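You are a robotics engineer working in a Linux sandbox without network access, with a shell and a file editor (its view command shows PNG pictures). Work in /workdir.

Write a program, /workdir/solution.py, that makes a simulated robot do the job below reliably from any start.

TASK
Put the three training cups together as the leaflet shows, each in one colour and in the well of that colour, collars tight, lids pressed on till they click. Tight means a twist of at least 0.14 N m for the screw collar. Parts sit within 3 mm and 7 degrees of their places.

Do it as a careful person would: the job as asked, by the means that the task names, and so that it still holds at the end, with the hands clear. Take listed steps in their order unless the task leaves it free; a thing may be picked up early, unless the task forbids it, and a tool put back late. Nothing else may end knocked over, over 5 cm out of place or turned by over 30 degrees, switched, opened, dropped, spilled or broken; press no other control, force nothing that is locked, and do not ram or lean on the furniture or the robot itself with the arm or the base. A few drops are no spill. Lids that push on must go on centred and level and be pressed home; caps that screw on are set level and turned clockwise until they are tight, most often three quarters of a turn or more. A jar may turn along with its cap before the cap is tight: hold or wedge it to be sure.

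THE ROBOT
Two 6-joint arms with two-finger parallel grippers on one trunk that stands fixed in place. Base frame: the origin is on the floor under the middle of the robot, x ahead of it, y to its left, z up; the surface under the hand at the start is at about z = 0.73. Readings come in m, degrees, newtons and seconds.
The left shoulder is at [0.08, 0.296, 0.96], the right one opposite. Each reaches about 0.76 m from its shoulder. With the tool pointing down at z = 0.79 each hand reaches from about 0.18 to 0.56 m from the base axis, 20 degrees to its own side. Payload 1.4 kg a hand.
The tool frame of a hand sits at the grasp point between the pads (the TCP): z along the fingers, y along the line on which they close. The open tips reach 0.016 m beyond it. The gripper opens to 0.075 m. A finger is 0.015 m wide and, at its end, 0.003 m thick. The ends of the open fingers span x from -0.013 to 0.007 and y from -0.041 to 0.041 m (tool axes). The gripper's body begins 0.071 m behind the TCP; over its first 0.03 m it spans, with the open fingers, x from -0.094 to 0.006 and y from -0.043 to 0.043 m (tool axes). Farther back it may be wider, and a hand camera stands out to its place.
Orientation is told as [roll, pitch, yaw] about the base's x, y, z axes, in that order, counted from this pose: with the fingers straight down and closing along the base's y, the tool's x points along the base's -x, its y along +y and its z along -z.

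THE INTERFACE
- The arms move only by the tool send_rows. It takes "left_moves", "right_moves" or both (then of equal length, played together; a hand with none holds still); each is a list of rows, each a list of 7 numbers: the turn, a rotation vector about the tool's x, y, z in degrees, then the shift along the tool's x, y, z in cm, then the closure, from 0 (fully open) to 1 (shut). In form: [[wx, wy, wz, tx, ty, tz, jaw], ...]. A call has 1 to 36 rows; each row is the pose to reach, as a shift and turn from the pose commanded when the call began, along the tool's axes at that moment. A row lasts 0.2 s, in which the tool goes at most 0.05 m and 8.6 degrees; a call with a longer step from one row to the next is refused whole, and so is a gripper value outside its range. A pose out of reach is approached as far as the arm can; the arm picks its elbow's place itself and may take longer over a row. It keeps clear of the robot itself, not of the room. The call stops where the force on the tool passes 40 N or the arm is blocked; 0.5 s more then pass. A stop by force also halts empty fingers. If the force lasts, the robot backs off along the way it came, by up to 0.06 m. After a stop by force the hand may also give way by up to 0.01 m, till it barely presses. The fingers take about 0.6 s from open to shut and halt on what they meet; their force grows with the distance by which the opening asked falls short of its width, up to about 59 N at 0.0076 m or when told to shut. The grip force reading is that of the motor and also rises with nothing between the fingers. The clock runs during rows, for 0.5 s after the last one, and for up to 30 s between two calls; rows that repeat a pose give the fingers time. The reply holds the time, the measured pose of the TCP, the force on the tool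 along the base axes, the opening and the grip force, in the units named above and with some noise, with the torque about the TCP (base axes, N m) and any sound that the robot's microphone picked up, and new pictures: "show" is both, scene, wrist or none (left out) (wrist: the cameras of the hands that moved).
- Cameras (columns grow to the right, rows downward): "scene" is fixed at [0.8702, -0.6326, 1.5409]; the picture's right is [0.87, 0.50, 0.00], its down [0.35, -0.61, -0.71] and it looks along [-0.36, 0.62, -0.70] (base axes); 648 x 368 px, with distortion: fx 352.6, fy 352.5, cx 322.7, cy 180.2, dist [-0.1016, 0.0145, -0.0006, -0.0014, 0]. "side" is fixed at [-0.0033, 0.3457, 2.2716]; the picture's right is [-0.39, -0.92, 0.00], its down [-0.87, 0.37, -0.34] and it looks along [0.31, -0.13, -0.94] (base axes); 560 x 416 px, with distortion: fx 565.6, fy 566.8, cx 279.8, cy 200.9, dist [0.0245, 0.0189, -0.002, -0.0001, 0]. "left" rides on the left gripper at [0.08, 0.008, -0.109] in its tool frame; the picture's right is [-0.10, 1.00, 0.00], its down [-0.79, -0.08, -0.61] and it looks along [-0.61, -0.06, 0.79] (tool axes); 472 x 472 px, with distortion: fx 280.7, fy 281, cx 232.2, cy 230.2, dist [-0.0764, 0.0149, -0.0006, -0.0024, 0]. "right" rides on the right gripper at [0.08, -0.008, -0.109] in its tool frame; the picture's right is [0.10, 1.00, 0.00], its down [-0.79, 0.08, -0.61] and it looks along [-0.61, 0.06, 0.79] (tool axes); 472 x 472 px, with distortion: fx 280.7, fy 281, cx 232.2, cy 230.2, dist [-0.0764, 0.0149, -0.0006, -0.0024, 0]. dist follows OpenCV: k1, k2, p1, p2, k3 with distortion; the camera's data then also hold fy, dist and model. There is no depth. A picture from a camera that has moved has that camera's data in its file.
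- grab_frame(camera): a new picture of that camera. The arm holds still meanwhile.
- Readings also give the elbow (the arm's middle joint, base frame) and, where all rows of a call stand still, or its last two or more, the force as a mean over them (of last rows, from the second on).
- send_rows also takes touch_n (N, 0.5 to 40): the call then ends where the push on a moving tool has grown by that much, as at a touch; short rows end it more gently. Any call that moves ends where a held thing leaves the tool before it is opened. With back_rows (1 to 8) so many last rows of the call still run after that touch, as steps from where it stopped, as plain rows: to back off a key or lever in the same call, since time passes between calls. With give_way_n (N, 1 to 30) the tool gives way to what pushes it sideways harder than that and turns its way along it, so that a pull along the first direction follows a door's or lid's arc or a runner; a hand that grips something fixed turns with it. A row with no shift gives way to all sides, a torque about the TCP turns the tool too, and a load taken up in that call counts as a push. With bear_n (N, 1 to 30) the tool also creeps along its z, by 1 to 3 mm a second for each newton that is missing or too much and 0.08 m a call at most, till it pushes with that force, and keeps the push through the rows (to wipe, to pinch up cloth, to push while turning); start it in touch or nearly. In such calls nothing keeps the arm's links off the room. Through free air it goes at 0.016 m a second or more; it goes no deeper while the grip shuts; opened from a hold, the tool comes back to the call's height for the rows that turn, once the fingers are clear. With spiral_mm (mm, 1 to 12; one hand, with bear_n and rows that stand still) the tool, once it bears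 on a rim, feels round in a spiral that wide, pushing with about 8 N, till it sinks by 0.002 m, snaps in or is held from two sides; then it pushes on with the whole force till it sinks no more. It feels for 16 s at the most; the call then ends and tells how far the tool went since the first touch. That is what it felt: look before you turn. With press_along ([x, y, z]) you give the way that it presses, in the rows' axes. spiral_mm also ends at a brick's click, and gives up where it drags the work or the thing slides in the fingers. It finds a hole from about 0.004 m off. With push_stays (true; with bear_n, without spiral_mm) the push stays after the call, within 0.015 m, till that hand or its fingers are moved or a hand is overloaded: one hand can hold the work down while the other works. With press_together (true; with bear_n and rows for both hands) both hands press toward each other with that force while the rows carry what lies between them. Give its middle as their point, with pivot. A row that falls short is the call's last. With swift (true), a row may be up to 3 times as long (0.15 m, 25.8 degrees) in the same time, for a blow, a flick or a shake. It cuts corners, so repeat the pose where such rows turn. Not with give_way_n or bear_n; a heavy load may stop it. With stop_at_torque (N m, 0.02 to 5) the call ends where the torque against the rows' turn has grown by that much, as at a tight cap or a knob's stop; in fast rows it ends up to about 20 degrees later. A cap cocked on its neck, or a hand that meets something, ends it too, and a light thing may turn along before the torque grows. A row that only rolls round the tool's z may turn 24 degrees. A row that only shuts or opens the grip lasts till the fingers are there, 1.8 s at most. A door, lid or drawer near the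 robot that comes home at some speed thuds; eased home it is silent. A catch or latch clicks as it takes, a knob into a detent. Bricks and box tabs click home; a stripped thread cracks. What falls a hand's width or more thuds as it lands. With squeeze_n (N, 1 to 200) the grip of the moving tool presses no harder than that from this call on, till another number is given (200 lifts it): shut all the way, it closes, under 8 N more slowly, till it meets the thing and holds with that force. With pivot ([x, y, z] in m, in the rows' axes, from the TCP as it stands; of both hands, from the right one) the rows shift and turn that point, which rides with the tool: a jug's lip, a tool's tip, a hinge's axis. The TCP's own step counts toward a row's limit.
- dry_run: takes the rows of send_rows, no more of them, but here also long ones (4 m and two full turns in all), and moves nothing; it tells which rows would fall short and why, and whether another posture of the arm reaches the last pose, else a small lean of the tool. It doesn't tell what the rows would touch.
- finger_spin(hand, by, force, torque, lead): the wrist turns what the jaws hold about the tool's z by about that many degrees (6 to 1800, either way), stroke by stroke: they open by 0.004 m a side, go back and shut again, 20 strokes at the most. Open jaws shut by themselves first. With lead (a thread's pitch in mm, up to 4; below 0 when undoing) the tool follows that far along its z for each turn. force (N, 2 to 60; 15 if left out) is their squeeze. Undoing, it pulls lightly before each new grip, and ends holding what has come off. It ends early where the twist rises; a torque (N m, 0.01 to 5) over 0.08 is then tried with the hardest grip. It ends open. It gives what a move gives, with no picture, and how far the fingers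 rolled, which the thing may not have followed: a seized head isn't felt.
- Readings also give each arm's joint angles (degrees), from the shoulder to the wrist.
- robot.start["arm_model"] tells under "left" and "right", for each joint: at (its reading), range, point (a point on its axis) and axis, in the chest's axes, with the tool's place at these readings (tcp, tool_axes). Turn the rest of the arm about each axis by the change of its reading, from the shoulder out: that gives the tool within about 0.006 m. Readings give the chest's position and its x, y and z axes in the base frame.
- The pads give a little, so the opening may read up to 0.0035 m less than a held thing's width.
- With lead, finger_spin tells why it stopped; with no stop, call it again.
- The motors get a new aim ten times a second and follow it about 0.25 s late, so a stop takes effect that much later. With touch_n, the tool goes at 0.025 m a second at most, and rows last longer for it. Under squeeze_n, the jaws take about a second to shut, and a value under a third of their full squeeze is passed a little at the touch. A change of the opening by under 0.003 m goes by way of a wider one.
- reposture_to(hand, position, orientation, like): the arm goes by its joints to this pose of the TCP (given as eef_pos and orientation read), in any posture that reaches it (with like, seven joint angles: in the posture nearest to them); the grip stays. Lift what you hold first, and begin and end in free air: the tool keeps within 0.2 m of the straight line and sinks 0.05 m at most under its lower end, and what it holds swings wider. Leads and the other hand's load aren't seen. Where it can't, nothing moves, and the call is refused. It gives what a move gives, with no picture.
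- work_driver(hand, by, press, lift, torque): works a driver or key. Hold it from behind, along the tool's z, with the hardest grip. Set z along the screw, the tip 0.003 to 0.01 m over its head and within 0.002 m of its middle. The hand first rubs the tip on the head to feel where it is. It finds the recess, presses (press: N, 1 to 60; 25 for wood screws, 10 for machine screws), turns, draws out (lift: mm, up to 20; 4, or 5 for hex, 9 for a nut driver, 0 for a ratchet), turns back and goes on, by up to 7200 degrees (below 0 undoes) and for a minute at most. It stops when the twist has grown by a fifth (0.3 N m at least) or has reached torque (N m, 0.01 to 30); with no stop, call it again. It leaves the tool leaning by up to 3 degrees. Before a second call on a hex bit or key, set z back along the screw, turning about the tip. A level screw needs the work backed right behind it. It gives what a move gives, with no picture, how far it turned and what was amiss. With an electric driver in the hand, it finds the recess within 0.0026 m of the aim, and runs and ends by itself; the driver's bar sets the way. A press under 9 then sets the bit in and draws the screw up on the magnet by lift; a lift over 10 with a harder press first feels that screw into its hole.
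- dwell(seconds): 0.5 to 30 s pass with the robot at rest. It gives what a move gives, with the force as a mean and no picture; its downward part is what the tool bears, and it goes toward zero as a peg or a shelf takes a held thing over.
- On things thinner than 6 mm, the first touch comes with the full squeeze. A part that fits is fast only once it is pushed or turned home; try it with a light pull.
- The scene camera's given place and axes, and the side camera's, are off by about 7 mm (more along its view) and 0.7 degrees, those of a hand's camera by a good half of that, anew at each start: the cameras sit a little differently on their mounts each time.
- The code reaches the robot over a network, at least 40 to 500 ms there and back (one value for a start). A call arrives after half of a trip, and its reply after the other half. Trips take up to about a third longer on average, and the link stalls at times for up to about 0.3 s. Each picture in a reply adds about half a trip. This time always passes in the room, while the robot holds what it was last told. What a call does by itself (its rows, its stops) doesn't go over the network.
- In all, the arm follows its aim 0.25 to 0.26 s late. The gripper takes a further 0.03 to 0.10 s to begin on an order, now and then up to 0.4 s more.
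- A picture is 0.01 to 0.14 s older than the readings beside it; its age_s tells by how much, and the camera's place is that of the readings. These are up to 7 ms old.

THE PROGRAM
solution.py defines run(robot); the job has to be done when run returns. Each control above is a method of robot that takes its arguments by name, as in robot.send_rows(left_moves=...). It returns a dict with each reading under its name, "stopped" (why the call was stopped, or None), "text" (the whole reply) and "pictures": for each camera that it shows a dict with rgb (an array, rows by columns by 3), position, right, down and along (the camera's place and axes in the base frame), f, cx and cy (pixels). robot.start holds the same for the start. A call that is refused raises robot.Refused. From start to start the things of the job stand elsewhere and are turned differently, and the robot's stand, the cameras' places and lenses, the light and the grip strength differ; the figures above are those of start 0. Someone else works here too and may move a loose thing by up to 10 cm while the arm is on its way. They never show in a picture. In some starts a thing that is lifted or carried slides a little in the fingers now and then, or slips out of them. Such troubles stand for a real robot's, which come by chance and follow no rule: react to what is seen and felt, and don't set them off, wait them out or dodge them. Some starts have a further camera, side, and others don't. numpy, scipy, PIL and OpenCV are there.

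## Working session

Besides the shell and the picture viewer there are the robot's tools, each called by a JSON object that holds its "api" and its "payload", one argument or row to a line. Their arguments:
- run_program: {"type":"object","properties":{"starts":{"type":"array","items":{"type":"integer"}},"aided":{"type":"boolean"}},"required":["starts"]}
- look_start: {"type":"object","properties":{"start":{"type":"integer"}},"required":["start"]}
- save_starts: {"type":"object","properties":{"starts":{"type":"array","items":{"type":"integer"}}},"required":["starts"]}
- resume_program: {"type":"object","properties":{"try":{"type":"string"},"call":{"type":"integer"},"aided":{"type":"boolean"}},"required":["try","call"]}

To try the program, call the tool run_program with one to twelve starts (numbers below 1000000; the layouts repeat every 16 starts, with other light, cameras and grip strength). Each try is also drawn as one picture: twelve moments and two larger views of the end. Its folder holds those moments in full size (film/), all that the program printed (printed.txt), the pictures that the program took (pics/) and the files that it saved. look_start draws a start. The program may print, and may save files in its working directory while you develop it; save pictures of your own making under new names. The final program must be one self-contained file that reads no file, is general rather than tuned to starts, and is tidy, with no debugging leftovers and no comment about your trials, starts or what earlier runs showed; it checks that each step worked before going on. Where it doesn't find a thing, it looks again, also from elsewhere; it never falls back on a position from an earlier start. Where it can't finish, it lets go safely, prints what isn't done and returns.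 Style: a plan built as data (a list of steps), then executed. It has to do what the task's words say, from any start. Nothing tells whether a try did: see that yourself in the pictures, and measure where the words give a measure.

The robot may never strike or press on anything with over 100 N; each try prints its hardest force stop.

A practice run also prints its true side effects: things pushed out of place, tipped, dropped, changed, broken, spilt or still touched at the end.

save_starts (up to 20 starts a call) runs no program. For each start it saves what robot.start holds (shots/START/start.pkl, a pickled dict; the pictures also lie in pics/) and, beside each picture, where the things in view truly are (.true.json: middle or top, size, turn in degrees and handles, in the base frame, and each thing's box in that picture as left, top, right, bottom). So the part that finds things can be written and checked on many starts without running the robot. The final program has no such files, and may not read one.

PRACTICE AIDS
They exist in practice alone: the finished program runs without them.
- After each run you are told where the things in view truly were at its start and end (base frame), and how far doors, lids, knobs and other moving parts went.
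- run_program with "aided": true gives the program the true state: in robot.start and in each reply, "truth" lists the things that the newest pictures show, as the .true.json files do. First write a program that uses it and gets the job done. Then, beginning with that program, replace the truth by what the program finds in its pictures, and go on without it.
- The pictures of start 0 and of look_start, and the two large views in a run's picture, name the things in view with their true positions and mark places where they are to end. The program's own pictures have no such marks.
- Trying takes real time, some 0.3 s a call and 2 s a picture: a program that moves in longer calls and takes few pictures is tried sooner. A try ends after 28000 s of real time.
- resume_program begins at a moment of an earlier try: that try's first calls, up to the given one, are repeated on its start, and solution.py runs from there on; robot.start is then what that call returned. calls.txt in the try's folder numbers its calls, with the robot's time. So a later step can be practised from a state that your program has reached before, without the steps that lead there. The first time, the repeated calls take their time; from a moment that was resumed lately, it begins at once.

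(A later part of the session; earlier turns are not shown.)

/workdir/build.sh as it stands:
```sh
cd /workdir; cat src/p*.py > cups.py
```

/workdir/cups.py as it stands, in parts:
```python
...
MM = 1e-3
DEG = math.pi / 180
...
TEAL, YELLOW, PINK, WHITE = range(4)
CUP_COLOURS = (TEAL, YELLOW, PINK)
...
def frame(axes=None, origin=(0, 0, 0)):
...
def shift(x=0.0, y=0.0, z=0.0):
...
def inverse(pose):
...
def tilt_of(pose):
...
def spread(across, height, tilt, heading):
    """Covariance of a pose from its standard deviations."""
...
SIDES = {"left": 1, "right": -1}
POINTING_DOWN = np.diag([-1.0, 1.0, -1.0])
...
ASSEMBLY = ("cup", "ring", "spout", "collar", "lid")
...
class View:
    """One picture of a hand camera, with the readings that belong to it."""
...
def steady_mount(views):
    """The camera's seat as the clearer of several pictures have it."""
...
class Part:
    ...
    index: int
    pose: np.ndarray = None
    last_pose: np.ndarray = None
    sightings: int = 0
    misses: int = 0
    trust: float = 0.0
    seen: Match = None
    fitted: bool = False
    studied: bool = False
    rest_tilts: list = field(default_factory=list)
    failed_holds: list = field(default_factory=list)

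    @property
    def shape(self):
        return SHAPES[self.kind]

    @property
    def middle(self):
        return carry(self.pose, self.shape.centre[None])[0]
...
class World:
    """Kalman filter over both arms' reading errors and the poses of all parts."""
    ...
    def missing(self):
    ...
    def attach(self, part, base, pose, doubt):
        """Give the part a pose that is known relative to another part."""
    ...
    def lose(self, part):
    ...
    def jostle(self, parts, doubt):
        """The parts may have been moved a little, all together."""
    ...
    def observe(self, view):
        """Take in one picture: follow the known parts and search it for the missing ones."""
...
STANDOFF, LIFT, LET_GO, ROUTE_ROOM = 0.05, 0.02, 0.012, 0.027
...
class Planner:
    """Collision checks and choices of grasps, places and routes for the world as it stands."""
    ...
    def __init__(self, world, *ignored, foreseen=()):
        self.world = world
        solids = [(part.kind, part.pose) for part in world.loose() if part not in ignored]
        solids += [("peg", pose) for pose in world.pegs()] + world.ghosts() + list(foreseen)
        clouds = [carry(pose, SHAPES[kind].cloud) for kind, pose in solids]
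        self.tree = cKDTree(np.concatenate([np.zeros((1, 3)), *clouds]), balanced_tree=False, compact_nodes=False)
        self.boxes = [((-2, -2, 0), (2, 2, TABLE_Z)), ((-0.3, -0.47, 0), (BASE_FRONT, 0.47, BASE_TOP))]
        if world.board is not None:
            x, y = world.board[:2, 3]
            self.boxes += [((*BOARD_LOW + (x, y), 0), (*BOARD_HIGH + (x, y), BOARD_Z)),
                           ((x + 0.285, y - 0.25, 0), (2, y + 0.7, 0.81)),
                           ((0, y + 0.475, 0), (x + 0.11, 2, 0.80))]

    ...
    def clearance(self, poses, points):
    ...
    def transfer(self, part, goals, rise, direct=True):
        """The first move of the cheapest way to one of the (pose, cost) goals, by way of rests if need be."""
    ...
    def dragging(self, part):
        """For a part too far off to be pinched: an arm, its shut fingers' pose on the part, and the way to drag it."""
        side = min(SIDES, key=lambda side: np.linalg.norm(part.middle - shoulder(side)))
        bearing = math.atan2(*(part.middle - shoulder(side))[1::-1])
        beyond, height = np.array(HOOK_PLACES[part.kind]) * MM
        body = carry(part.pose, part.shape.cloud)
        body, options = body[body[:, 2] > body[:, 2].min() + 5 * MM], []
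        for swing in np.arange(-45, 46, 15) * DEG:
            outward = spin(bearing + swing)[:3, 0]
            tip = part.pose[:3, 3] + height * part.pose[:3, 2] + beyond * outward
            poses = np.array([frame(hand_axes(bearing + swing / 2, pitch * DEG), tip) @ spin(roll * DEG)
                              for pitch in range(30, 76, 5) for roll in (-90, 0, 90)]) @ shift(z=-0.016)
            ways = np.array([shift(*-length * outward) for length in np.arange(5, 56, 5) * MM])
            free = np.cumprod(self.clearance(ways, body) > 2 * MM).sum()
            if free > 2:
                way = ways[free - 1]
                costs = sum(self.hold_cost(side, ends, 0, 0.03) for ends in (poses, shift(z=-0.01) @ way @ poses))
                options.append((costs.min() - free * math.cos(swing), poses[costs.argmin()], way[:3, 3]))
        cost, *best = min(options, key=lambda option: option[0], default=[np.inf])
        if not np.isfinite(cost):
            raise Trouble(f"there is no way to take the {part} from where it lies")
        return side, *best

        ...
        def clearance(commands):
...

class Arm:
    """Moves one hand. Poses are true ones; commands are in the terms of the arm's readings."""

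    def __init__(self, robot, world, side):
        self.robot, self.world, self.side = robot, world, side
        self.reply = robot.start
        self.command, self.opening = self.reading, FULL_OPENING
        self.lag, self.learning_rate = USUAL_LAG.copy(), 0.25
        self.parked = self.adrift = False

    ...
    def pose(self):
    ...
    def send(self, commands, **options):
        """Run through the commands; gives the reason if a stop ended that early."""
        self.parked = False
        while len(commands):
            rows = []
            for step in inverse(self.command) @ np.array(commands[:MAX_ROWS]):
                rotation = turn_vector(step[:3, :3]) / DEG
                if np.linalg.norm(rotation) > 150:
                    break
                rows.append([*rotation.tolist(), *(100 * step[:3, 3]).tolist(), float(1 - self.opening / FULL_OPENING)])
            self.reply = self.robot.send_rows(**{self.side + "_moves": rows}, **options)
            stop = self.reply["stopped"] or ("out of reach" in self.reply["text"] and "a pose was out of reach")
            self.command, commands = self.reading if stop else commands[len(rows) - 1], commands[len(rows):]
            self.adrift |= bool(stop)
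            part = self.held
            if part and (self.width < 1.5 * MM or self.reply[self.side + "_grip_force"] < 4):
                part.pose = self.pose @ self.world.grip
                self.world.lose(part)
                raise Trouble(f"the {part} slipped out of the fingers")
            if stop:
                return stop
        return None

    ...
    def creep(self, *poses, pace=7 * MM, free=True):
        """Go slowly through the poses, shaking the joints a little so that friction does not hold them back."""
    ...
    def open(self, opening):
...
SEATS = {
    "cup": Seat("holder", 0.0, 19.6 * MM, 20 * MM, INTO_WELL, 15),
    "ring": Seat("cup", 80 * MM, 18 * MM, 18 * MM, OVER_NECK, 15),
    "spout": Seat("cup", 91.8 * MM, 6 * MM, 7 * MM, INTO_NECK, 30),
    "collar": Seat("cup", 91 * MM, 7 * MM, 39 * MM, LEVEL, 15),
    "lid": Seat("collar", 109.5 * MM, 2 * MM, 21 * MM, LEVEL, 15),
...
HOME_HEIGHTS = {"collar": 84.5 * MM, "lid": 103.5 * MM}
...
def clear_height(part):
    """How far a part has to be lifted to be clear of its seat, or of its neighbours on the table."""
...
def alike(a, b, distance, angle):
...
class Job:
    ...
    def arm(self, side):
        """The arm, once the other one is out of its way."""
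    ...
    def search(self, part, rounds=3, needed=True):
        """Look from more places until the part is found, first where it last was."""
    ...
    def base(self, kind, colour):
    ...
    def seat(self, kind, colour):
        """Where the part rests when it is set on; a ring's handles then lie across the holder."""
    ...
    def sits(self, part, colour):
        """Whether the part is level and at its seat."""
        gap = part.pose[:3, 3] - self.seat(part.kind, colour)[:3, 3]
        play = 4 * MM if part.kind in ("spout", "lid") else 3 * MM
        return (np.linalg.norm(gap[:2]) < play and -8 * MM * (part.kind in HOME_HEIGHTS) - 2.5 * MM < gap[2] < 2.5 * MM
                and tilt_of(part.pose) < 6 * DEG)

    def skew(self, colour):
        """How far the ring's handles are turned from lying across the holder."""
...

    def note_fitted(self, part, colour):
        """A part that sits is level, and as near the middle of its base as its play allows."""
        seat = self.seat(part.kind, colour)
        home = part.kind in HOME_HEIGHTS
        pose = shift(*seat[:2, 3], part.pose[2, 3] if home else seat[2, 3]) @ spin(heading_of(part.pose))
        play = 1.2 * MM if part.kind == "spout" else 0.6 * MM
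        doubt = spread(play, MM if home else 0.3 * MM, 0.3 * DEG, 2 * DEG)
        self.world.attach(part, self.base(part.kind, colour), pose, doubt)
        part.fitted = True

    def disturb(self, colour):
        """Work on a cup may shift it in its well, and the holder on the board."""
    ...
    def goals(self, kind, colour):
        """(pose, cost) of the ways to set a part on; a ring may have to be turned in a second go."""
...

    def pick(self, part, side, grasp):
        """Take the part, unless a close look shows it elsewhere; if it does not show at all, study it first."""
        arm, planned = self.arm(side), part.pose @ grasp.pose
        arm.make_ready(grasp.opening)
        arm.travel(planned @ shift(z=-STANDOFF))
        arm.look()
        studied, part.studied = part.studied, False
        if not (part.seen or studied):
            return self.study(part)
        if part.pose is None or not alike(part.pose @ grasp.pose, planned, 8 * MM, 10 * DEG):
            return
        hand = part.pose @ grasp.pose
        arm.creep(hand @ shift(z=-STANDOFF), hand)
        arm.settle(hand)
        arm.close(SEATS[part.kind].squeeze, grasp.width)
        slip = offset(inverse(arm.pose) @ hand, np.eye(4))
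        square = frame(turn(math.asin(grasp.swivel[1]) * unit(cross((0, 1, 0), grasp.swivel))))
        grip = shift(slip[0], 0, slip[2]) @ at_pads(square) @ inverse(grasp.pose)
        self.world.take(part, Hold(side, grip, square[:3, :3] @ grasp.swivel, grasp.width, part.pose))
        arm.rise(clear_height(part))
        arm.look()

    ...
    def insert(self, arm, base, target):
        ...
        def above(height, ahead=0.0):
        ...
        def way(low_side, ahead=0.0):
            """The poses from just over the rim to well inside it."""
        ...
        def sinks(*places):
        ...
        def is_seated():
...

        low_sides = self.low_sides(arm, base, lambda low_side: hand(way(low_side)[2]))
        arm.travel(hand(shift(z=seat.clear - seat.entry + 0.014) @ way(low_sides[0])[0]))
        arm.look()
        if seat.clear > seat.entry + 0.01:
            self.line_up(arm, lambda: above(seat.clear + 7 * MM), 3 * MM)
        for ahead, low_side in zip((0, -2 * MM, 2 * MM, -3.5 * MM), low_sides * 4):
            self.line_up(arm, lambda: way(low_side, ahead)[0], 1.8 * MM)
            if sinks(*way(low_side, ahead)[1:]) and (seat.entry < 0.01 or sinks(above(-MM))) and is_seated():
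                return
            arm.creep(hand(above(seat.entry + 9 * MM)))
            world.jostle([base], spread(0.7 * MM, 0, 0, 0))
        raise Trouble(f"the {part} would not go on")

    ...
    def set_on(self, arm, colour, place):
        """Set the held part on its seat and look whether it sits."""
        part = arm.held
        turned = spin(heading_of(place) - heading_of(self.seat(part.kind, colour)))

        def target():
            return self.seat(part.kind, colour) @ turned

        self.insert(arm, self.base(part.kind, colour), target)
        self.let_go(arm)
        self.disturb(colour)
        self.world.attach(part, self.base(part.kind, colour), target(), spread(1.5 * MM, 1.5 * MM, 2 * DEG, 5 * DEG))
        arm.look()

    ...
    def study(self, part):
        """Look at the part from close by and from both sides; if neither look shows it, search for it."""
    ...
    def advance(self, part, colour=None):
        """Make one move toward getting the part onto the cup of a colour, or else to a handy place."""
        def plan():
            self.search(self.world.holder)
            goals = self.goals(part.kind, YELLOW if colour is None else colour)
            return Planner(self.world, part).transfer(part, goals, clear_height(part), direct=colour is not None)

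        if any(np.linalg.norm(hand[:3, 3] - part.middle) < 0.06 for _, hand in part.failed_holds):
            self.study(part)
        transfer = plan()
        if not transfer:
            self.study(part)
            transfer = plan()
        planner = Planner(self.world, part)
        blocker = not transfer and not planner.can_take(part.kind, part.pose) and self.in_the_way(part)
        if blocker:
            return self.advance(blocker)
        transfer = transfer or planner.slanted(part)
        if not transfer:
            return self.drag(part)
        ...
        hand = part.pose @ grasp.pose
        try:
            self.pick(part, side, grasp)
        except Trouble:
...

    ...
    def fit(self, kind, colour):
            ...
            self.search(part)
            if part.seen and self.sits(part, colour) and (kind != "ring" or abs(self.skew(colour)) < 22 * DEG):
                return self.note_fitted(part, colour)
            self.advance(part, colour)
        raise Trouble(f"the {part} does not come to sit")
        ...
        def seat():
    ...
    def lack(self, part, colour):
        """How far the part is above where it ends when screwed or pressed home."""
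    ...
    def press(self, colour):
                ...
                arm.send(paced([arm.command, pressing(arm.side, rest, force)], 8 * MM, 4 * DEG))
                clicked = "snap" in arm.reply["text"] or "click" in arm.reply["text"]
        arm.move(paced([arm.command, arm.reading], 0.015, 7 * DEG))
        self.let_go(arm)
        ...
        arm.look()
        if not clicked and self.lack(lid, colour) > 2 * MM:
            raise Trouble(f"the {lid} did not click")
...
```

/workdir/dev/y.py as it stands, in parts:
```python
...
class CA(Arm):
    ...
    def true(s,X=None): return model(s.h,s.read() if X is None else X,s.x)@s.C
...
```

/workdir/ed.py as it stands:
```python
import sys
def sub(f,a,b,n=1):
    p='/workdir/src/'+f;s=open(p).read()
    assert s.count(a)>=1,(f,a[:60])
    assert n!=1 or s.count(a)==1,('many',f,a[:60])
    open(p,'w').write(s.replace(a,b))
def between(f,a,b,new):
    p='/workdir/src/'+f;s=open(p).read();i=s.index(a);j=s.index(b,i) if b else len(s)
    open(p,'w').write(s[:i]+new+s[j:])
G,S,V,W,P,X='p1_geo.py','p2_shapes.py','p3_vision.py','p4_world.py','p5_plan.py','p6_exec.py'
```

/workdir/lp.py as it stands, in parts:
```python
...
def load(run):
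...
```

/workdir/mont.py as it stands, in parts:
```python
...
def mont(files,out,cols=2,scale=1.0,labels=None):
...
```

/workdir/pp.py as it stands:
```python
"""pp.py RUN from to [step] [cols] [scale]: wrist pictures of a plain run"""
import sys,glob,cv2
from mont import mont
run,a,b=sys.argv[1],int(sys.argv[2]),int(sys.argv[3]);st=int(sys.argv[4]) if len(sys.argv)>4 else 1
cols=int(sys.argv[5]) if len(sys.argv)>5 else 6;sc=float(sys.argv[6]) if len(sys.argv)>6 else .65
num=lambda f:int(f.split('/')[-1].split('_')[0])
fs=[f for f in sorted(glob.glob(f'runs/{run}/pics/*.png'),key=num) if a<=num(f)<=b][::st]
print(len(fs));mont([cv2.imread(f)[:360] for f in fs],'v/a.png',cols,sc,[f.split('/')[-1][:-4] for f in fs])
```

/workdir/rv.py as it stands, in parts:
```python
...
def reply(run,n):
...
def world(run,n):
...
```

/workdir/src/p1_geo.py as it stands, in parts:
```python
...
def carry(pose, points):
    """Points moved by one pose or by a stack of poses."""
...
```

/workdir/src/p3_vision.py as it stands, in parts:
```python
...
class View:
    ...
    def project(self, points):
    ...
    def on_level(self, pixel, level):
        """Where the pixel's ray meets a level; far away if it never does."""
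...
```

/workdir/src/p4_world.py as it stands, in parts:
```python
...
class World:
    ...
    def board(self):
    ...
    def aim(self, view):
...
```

View /workdir/runs/039_start107/film.png

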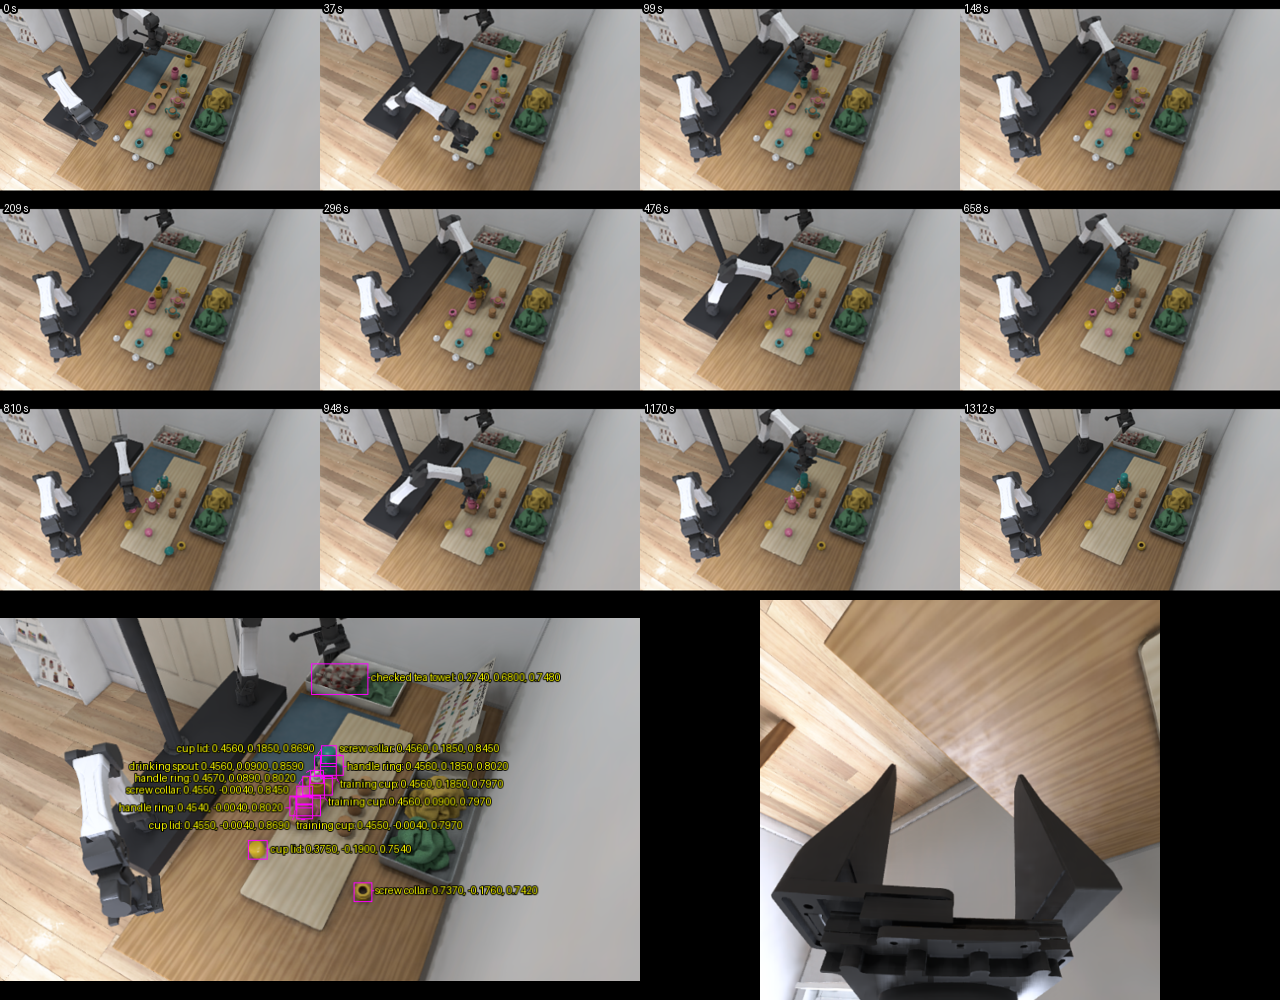

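View /workdir/runs/039_start111/film.png

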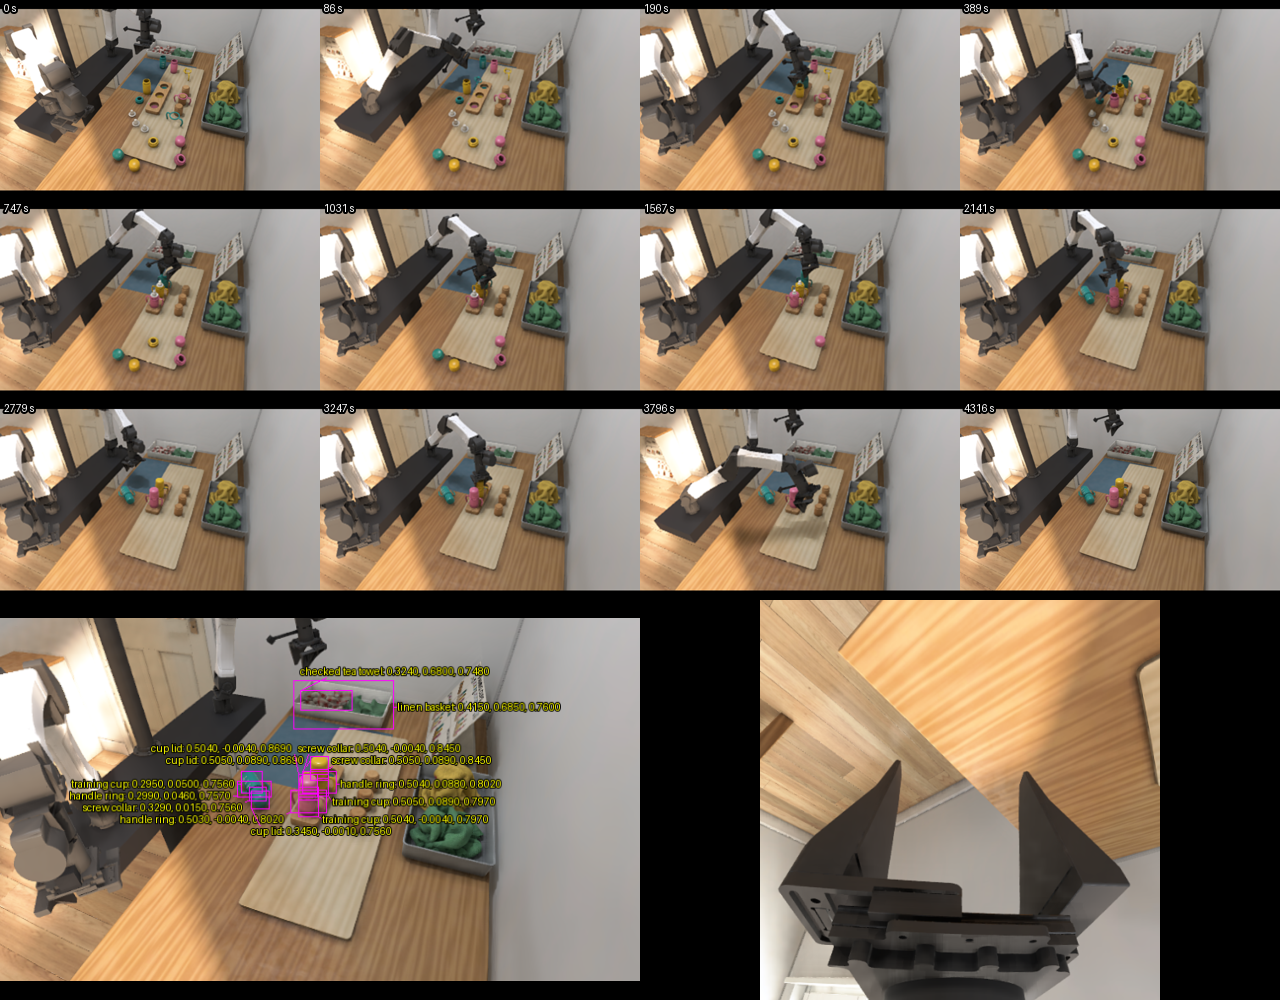

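```bash
cd /workdir; export OMP_NUM_THREADS=1; awk '$2>1440 && $2<1720 {print $1}' runs/039_start111/calls.txt | sed -n '1p;$p'; cat runs/039_start111/pics/700_left.json 2>/dev/null| head -c 600; ls runs/039_start111/pics/*.png | sed 's/.*\///' | sort -n | awk -F_ '$1>600 && $1<800' | tr '\n' ' '; tail -1 runs/039_start111/calls.txt; ls runs/039_start111/pics/*.png | sed 's/.*\///' | sort -n | tail -1
```

```text
543
655
602_left.png 605_left.png 613_left.png 617_right.png 622_right.png 625_right.png 627_right.png 629_right.png 631_right.png 634_right.png 637_left.png 647_left.png 649_left.png 651_left.png 653_left.png 658_left.png 660_left.png 662_left.png 664_left.png 666_left.png 668_left.png 672_left.png 674_left.png 676_left.png 679_left.png 683_left.png 686_left.png 688_left.png 690_left.png 692_left.png 697_right.png 699_right.png 702_left.png 704_left.png 706_left.png 709_right.png 712_left.png 715_right.png 717_right.png 720_left.png 722_left.png 725_right.png 729_left.png 732_right.png 734_right.png 736_right.png 738_right.png 740_right.png 742_right.png 744_right.png 746_right.png 749_left.png 751_left.png 753_left.png 756_right.png 759_left.png 762_right.png 764_right.png 768_left.png 770_left.png 773_right.png 776_left.png 779_right.png 781_right.png 783_right.png 785_right.png 787_right.png 789_right.png 791_right.png 793_right.png 796_left.png 798_left.png 1693 4315.8 s send_rows
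1772_right.png
```

```bash
cd /workdir; export OMP_NUM_THREADS=1; python3 pp.py 039_start111 647 692 1 6 0.55
```

```text
19
```

View /workdir/v/a.png

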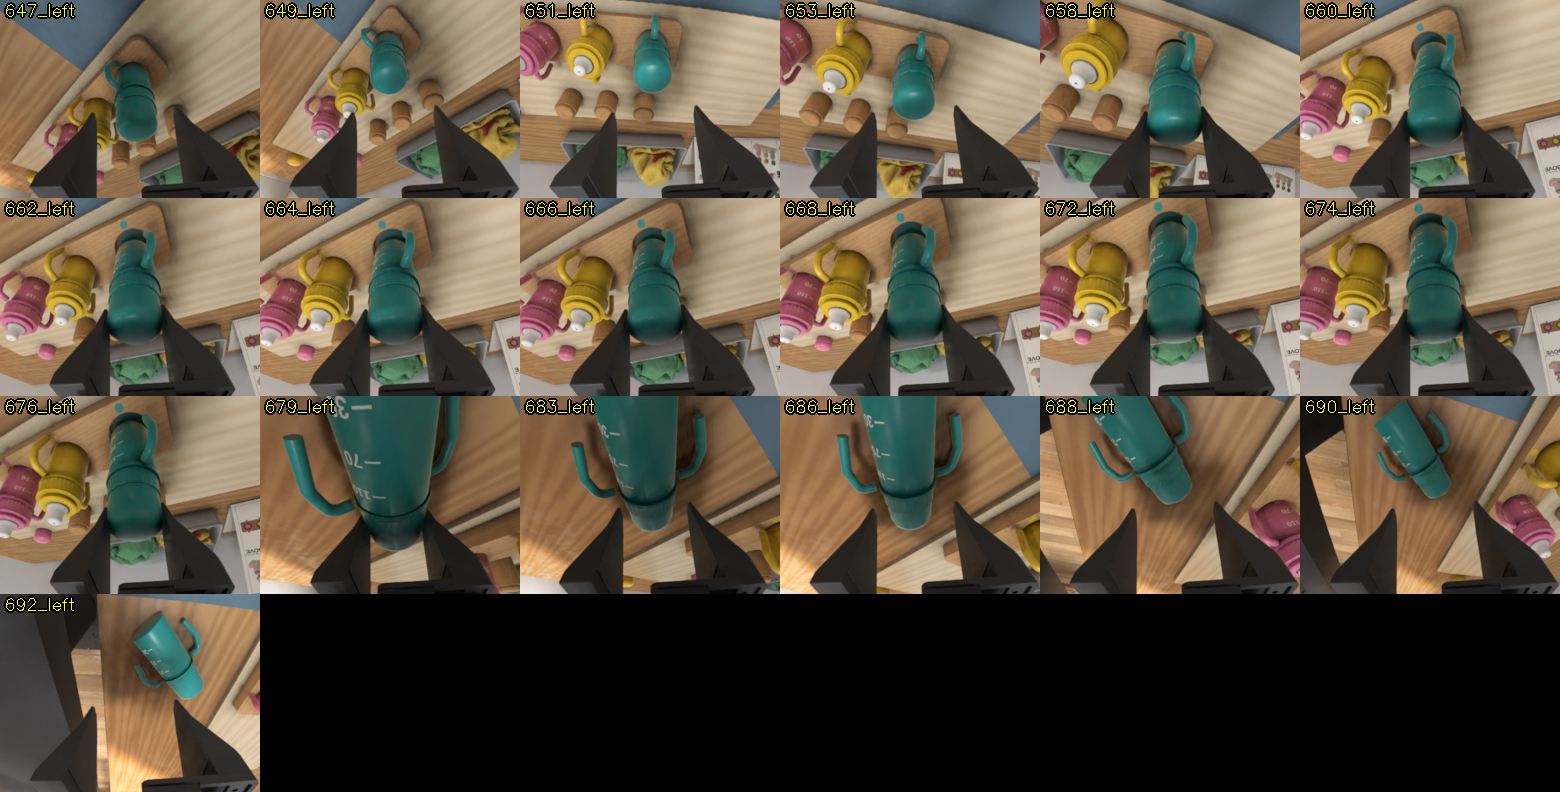

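```bash
cd /workdir; export OMP_NUM_THREADS=1; python3 pp.py 039_start111 622 653 1 5 0.66; awk '$2>1480 && $2<1660 {printf "%s:%s ", $1,$2}' runs/039_start111/calls.txt; cat runs/039_start111/pics/647_left.json | head -c 900
```

```text
11
559:1482.3 560:1484.7 561:1486.6 562:1487.6 563:1495.4 564:1496.3 565:1499.3 566:1500.3 567:1503.4 568:1504.4 569:1508.6 570:1509.5 571:1511.1 572:1513.5 573:1514.4 574:1521.1 575:1525.3 576:1526.3 577:1531.7 578:1534.3 579:1537.5 580:1540.4 581:1541.8 582:1544.2 583:1545.1 584:1547.7 585:1549.1 586:1550.1 587:1552.7 588:1553.8 589:1557.0 590:1558.0 591:1560.9 592:1561.9 593:1567.5 594:1570.4 595:1572.6 596:1573.6 597:1576.9 598:1577.9 599:1581.0 600:1581.9 601:1585.3 602:1586.2 603:1589.2 604:1590.1 605:1593.5 606:1594.5 607:1599.0 608:1601.8 609:1604.3 610:1605.3 611:1608.3 612:1609.2 613:1612.2 614:1613.2 615:1615.7 616:1620.8 617:1621.8 618:1625.2 619:1626.6 620:1629.0 621:1630.0 622:1632.0 623:1633.8 624:1634.8 625:1637.7 626:1638.6 627:1641.1 628:1642.1 629:1644.8 630:1646.0 631:1651.5 632:1655.9 633:1657.3 634:1658.2 {"position": [0.4004, 0.2736, 1.0012], "right": [0.7214, 0.6883, 0.0769], "down": [0.3975, -0.5023, 0.7678], "along": [0.5671, -0.5233, -0.636], "f": 280.7, "cx": 232.2, "cy": 230.2, "fy": 281.0, "dist": [-0.0764, 0.0149, -0.0006, -0.0024, 0], "model": "radial", "age_s": 0.068}
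```

View /workdir/v/a.png

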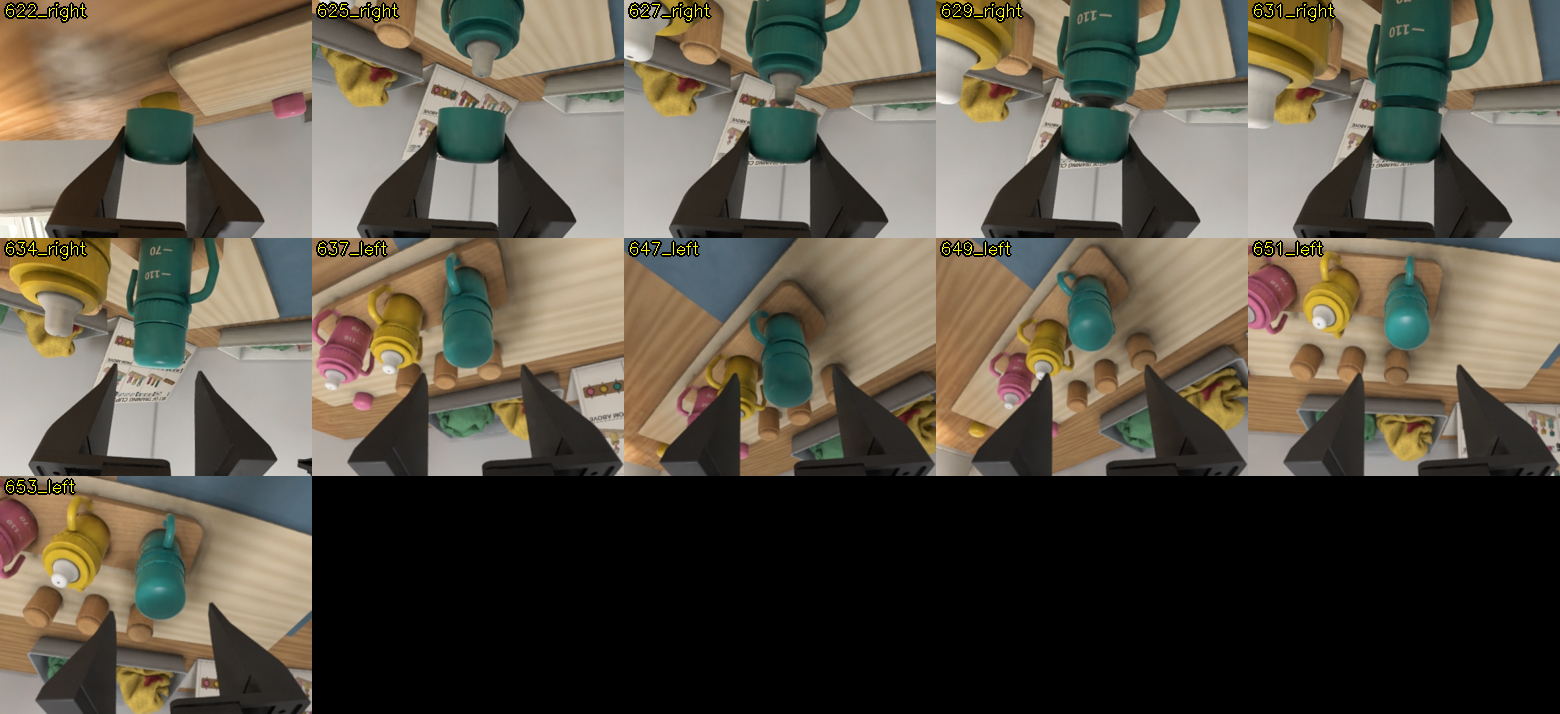

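```bash
cd /workdir; export OMP_NUM_THREADS=1; cat > pw.py <<'E'
"""views of a plain run from its pictures"""
import json,glob,pickle,cv2,numpy as np
from cups import *
np.set_printoptions(precision=1,suppress=True,linewidth=200)
S0=pickle.load(open('shots/0/start.pkl','rb'))
MOUNT={s:View(S0,s).stated_mount for s in SIDES}
def nums(run): return sorted((int(f.split('/')[-1].split('_')[0]),f.split('_')[-1][:-4]) for f in glob.glob(f'runs/{run}/pics/*.png') if f.split('_')[-1][:-4] in SIDES)
def pview(run,n,side,opening=.075):
    f=f'runs/{run}/pics/{n:03d}_{side}';p=json.load(open(f+'.json'));p['rgb']=cv2.imread(f+'.png')[...,::-1]
    u,_,v=np.linalg.svd(np.c_[p['right'],p['down'],p['along']]);T=frame(u@v,p['position'])@inverse(MOUNT[side])
    e=Rotation.from_matrix(T[:3,:3]@POINTING_DOWN).as_euler('xyz',degrees=True)
    return View({'pictures':{side:p},side+'_orientation':e,side+'_eef_pos':T[:3,3],side+'_gripper_width':opening},side)
def surveyed(run,last=25):
    w=World()
    for side in SIDES:
        vs=[pview(run,n,s) for n,s in nums(run) if s==side and 0<n<=last]+[pview(run,0,side)]
        w.mounts[side]=steady_mount(vs)
        for v in vs: w.observe(v)
    w.surveyed=True
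    return w
def job_of(w):
    j=Job.__new__(Job);j.world=w;j.chosen={(p.kind,p.colour):p for p in w.parts if p.colour!=WHITE};return j
E
cat > s41.py <<'E'
from pw import *
run='039_start111';w=surveyed(run);j=job_of(w)
print([str(p) for p in w.missing()],w.holder.pose[:3,3]*1000)
sp=[p for p in w.parts if p.kind=='spout']
for c in CUP_COLOURS:
    j.chosen['spout',c]=sp[c]
    for k in ASSEMBLY[:4]:
        p=j.chosen[k,c];p.pose=j.seat(k,c)@shift(z=-6.5*MM*(k=='collar'));p.sightings=5;j.note_fitted(p,c)
lid=j.chosen['lid',0]
def rep(n):
    print(n,[(k,'%.2f/%d'%(p.seen.quality,p.seen.count) if p.seen else '-') for k in ('cup','ring','collar','lid') for p in [j.chosen[k,0]]],
      None if lid.pose is None else ((lid.pose-j.seat('lid',0))[:3,3]*1000,'tilt %.1f'%(tilt_of(lid.pose)/DEG),j.sits(lid,0)))
for n,s in nums(run):
    if 560<n<=617: w.observe(pview(run,n,s))
w.lose(lid)
for n in (625,627): w.observe(pview(run,n,'right',.049))
j.disturb(0);w.attach(lid,j.base('lid',0),j.seat('lid',0),spread(1.5*MM,1.5*MM,2*DEG,5*DEG));lid.sightings=8
pickle.dump(w,open('v/w111.pk','wb'))
w.observe(pview(run,634,'right',.063));rep(634)
w.observe(pview(run,637,'left'));rep(637)
lid.pose=shift(z=.03)@lid.pose;w.lose(lid)
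for n in (647,649,651,653):
    if n==649: w.jostle([lid],spread(4*MM,2*MM,2*DEG,5*DEG))
    w.observe(pview(run,n,'left'));rep(n)
E
python3 s41.py; awk '$2>690 && $2<800 {print $1}' runs/039_start107/calls.txt | sed -n '1p;$p';  ls runs/039_start107/pics/*.png | sed 's/.*\///' | sort -n | awk -F_ '$1>300 && $1<380' | tr '\n' ' '
```

```text
[] [504.4  85.1 740.9]
634 [('cup', '0.83/32'), ('ring', '0.87/87'), ('collar', '-'), ('lid', '0.83/62')] (array([-1.1, -1.6, -5.8]), 'tilt 0.3', True)
637 [('cup', '0.83/31'), ('ring', '-'), ('collar', '-'), ('lid', '0.75/59')] (array([-0.7, -1.2, -5.9]), 'tilt 1.2', True)
647 [('cup', '-'), ('ring', '0.74/74'), ('collar', '-'), ('lid', '0.75/62')] (array([ 0.5,  2.6, -5.9]), 'tilt 8.0', False)
649 [('cup', '-'), ('ring', '0.83/71'), ('collar', '-'), ('lid', '0.78/53')] (array([-0.8,  2.5, -5.7]), 'tilt 7.2', False)
651 [('cup', '-'), ('ring', '0.79/52'), ('collar', '-'), ('lid', '0.72/54')] (array([-0.6,  1.9, -6.1]), 'tilt 5.3', True)
653 [('cup', '-'), ('ring', '0.67/54'), ('collar', '-'), ('lid', '0.77/56')] (array([-0.7,  1.7, -6.5]), 'tilt 4.9', True)
275
318
302_left.png 311_left.png 319_left.png 329_left.png 332_left.png 342_left.png 347_right.png 350_right.png 352_right.png 355_right.png 358_right.png 361_right.png 363_right.png 368_left.png 373_left.png 375_left.png 377_left.png 379_left.png 
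```

```bash
cd /workdir; export OMP_NUM_THREADS=1; cat > s42.py <<'E'
from pw import *
from mont import mont
run='039_start107';w=surveyed(run);j=job_of(w)
print([str(p) for p in w.missing()],w.holder.pose[:3,3]*1000)
sp=[p for p in w.parts if p.kind=='spout']
for c in CUP_COLOURS:
    j.chosen['spout',c]=sp[c]
    for k in ASSEMBLY[:3+(c==0)]:
        p=j.chosen[k,c];p.pose=j.seat(k,c)@shift(z=-6.5*MM*(k=='collar'));p.sightings=5;j.note_fitted(p,c)
col=j.chosen['collar',1];ims=[];names=[]
for n in (347,350,352,355,358,361):
    v=pview(run,n,'right');w.observe(v);print(n,None if col.pose is None else col.pose[:3,3]*1000)
    im=np.ascontiguousarray(v.rgb[...,::-1]).astype(np.uint8);x,y=w.board[:2,3];x+=.285;y-=.25
    for a,b in [((x,y,z),e) for z in (.73,.81) for e in ((x+.2,y,z),(x,y+.2,z))]+[((x,y,.73),(x,y,.81))]:
        P=np.linspace(a,b,20);P=P[carry(inverse(v.camera),P)[:,2]>.05]
        cv2.polylines(im,[np.round(v.project(P)).astype(np.int32)],False,(0,0,255),1)
    ims.append(im[:350]);names.append(str(n))
pickle.dump(w,open('v/w107.pk','wb'))
mont(ims,'v/a.png',3,1,names)
E
python3 s42.py
```

```text
[] [463.   97.4 740.9]
347 [ 749.7 -167.2  729.9]
350 [ 749.6 -167.   729.9]
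352 [ 749.7 -166.7  729.9]
355 [ 749.8 -166.7  729.9]
358 [ 749.9 -166.6  729.9]
361 [ 749.9 -166.6  729.9]
```

View /workdir/v/a.png

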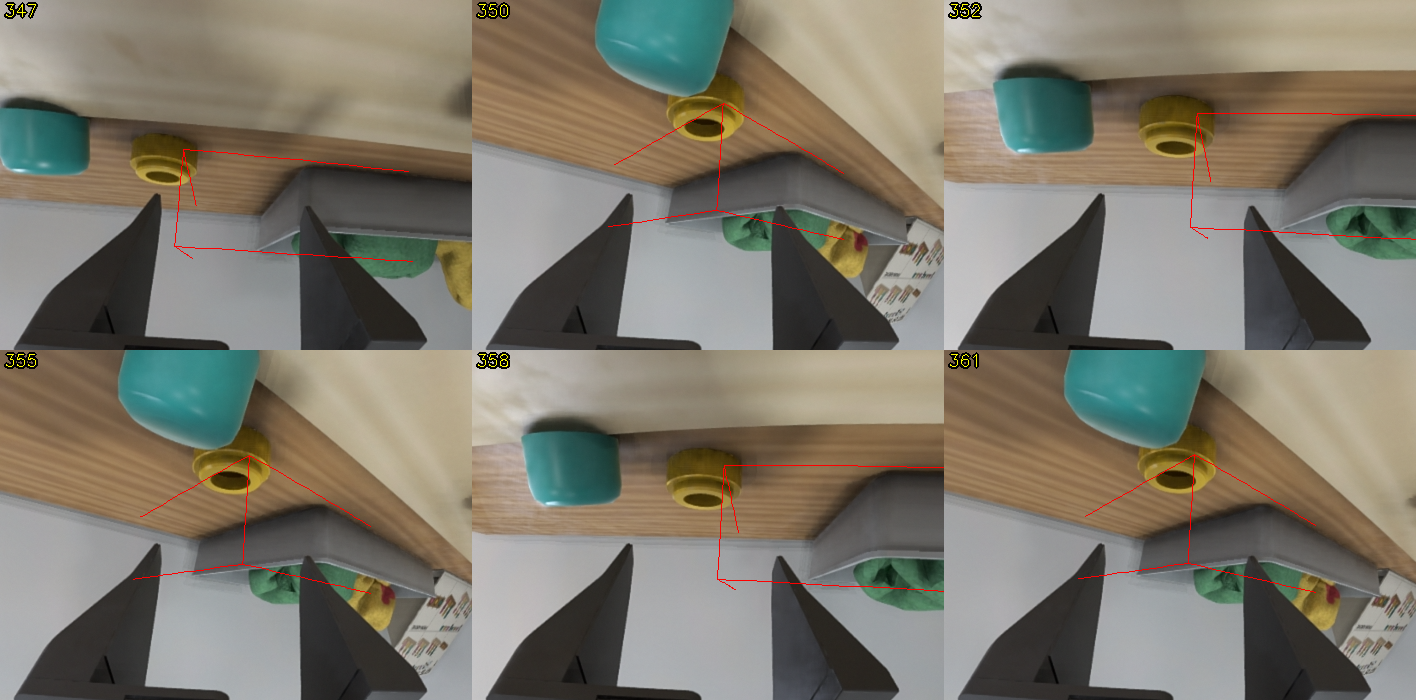

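```bash
cd /workdir; export OMP_NUM_THREADS=1; cat > s43.py <<'E'
from pw import *
from mont import mont
run='039_start107';w=pickle.load(open('v/w107.pk','rb'));B=w.board[:3,3]*(1,1,0)
for n,px,zs in ((347,(303,167),[.73]),(350,(321,152),[.73]),(352,(403,122),[.73]),(350,(325,203),[.78,.79,.8]),(347,(440,234),[.78,.79,.8]),(352,(420,206),[.78,.79,.8])):
    v=pview(run,n,'right');w.aim(v);print(n,px,[(v.on_level(np.array(px,float),z)-B)*1000 for z in zs])
ims=[]
for s in range(16):
    S=pickle.load(open(f'shots/{s}/start.pkl','rb'));p=S['pictures']['scene']
    T=[t for f in glob.glob(f'shots/{s}/pics/*.true.json') for t in (lambda d:d if isinstance(d,list) else d['things'])(json.load(open(f))) if t['name']=='cup holder']
    if not T: continue
    x,y=T[0]['centre'][:2];x+=.285;y-=.19;R=np.array([p['right'],p['down'],p['along']]);im=cv2.resize(np.ascontiguousarray(p['rgb'][...,::-1]),None,fx=2,fy=2)
    K=np.array([[p['f'],0,p['cx']],[0,p['fy'],p['cy']],[0,0,1]])
    pr=lambda P:2*cv2.projectPoints((np.array(P,float)-p['position'])@R.T,np.zeros(3),np.zeros(3),K,np.array(p['dist'],float))[0][:,0]
    for a,b in [((x,y,z),e) for z in (.73,.8) for e in ((x+.2,y,z),(x,y+.2,z))]+[((x,y,.73),(x,y,.8))]:
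        cv2.polylines(im,[np.round(pr([a,b])).astype(np.int32)],False,(0,0,255),1)
    u,v=pr([(x+.06,y+.02,.76)])[0].astype(int);ims.append(im[v-70:v+70,u-90:u+90])
print(len(ims));mont(ims,'v/a.png',8,1,[str(i) for i in range(len(ims))])
E
python3 s43.py
```

```text
347 (303, 167) [array([ 299.8, -144.2,  730. ])]
350 (321, 152) [array([ 296.4, -139.8,  730. ])]
352 (403, 122) [array([ 297.8, -144.3,  730. ])]
350 (325, 203) [array([ 299.1, -126.5,  780. ]), array([ 275.7, -164.2,  790. ]), array([ 252.3, -201.8,  800. ])]
347 (440, 234) [array([307.4,  -1.4, 780. ]), array([257.2, -47. , 790. ]), array([207. , -92.5, 800. ])]
352 (420, 206) [array([ 349.2, -108.5,  780. ]), array([ 290.9, -135.8,  790. ]), array([ 232.6, -163. ,  800. ])]
16
```

View /workdir/v/a.png

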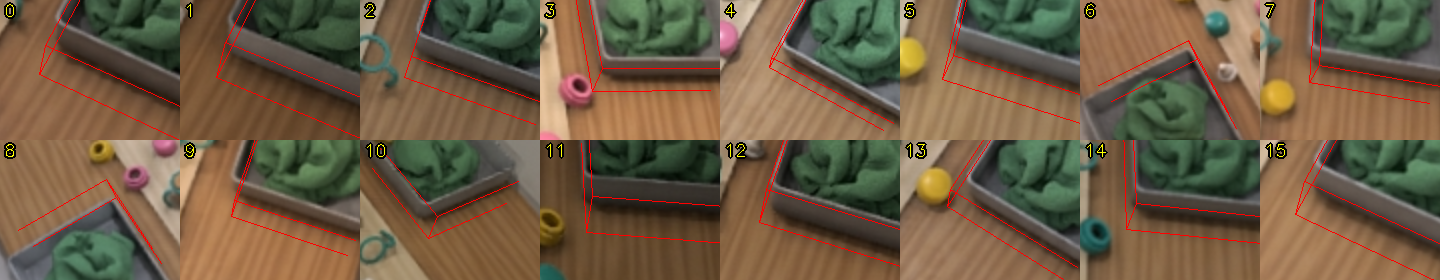

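```bash
cd /workdir; export OMP_NUM_THREADS=1; cp -r src src_038
python3 - <<'E'
import glob,re,collections
c=collections.Counter()
for f in glob.glob('runs/03[045]_*/out.txt')+glob.glob('runs/02[46]_*/out.txt'):
    st=''
    for l in open(f):
        if '=====' in l: st=re.sub(r'teal|yellow|pink','',' '.join(l.split('=====')[1].split(' real')[0].split()[1:]))
        m=re.search(r'heard: (\w+)',l)
        if m: c[st,m[1]]+=1
print(c)
E
python3 - <<'E'
from ed import *
sub(P,"((x + 0.285, y - 0.25, 0), (2, y + 0.7, 0.81))","((x + 0.285, y - 0.17, 0), (2, y + 0.7, 0.81))")
sub(P,"""            free = np.cumprod(self.clearance(ways, body) > 2 * MM).sum()
""","""            front = body[(body - body.mean(0)) @ outward < 0]
            free = np.cumprod(self.clearance(ways, front) > 2 * MM).sum()
""")
sub(W,"""    studied: bool = False
""","""    studied: bool = False
    clicked: bool = False
""")
sub(X,"""class Arm:
""",'''def clicks(reply):
    return "snap" in reply["text"] or "click" in reply["text"]


class Arm:
''')
sub(X,"""            part = self.held
            if part and (self.width""","""            part = self.held
            if part and part.kind == "lid":
                part.clicked |= clicks(self.reply)
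            if part and (self.width""")
sub(X,'''        """Whether the part is level and at its seat."""
        gap = part.pose[:3, 3] - self.seat(part.kind, colour)[:3, 3]
        play = 4 * MM if part.kind in ("spout", "lid") else 3 * MM
        return (np.linalg.norm(gap[:2]) < play and -8 * MM * (part.kind in HOME_HEIGHTS) - 2.5 * MM < gap[2] < 2.5 * MM
                and tilt_of(part.pose) < 6 * DEG)
''','''        """Whether the part is level and at its seat. A lid that has sunk onto its collar is held level by it."""
        gap = part.pose[:3, 3] - self.seat(part.kind, colour)[:3, 3]
        play, lean = 4 * MM if part.kind in ("spout", "lid") else 3 * MM, 6 * DEG
        if part.clicked or part.kind == "lid" and gap[2] < -4 * MM:
            play, lean = 7 * MM, 14 * DEG
        return (np.linalg.norm(gap[:2]) < play and -8 * MM * (part.kind in HOME_HEIGHTS) - 2.5 * MM < gap[2] < 2.5 * MM
                and tilt_of(part.pose) < lean)
''')
sub(X,'''    def note_fitted(self, part, colour):
''','''    def is_on(self, part, colour):
        """Whether the part has just been seen or heard to be on the cup of the colour."""
        return (colour is not None and (part.seen or part.studied or part.clicked) and self.sits(part, colour)
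                and (part.kind != "ring" or abs(self.skew(colour)) < 22 * DEG))

    def note_fitted(self, part, colour):
''')
sub(X,'''    def pick(self, part, side, grasp):
        """Take the part, unless a close look shows it elsewhere; if it does not show at all, study it first."""
''','''    def pick(self, part, colour, side, grasp):
        """Take the part, unless a close look shows it elsewhere or on its cup; if it does not show, study it first."""
''')
sub(X,"""        if part.pose is None or not alike(part.pose @ grasp.pose, planned, 8 * MM, 10 * DEG):
            return
""","""        if part.pose is None or self.is_on(part, colour):
            return
        hand = part.pose @ grasp.pose
        if not alike(hand, planned, 8 * MM, 10 * DEG):
            return
""")
sub(X,"""            return
        hand = part.pose @ grasp.pose
        arm.creep(hand @ shift(z=-STANDOFF), hand)
""","""            return
        arm.creep(hand @ shift(z=-STANDOFF), hand)
""")
sub(X,"self.pick(part, side, grasp)","self.pick(part, colour, side, grasp)")
sub(X,"""            if sinks(*way(low_side, ahead)[1:]) and (seat.entry < 0.01 or sinks(above(-MM))) and is_seated():
                return
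""","""            sunk = sinks(*way(low_side, ahead)[1:]) and (seat.entry < 0.01 or sinks(above(-MM)))
            if part.clicked or sunk and is_seated():
                return
""")
sub(X,"""        self.world.attach(part, self.base(part.kind, colour), target(), spread(1.5 * MM, 1.5 * MM, 2 * DEG, 5 * DEG))
""","""        pose = shift(z=HOME_HEIGHTS["lid"] - SEATS["lid"].height) @ target() if part.clicked else target()
        doubt = spread(1.5 * MM, 3 * MM if part.kind == "lid" else 1.5 * MM, 2 * DEG, 5 * DEG)
        self.world.attach(part, self.base(part.kind, colour), pose, doubt)
""")
sub(X,"""            if part.seen and self.sits(part, colour) and (kind != "ring" or abs(self.skew(colour)) < 22 * DEG):
                return self.note_fitted(part, colour)
""","""            may_be_fast = kind == "lid" and np.linalg.norm((part.pose - self.seat(kind, colour))[:3, 3]) < 0.015
            if may_be_fast and not self.is_on(part, colour):
                self.study(part)
            if self.is_on(part, colour):
                return self.note_fitted(part, colour)
""")
sub(X,"""                clicked = "snap" in arm.reply["text"] or "click" in arm.reply["text"]
""","""                clicked = clicks(arm.reply)
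        lid.clicked |= clicked
""")
sub(X,"        if not clicked and self.lack(lid, colour) > 2 * MM:","        if not lid.clicked and self.lack(lid, colour) > 2 * MM:")
E
sh build.sh; awk 'length>120' cups.py
cat > s44.py <<'E'
from pw import *
w=pickle.load(open('v/w107.pk','rb'));j=job_of(w);p=j.chosen['collar',1]
t=Planner(w,p).transfer(p,j.goals('collar',1),clear_height(p));print(t and (t.side,t.cost,t.rest is not None))
E
python3 s44.py; grep -l "0\.1\b" s2[0-9].py s3[0-9].py | xargs grep -l dragging
```

```text
Counter({('press the  lid till it clicks', 'snap'): 157, ('put the ring on the  cup', 'thud'): 1})
None
```

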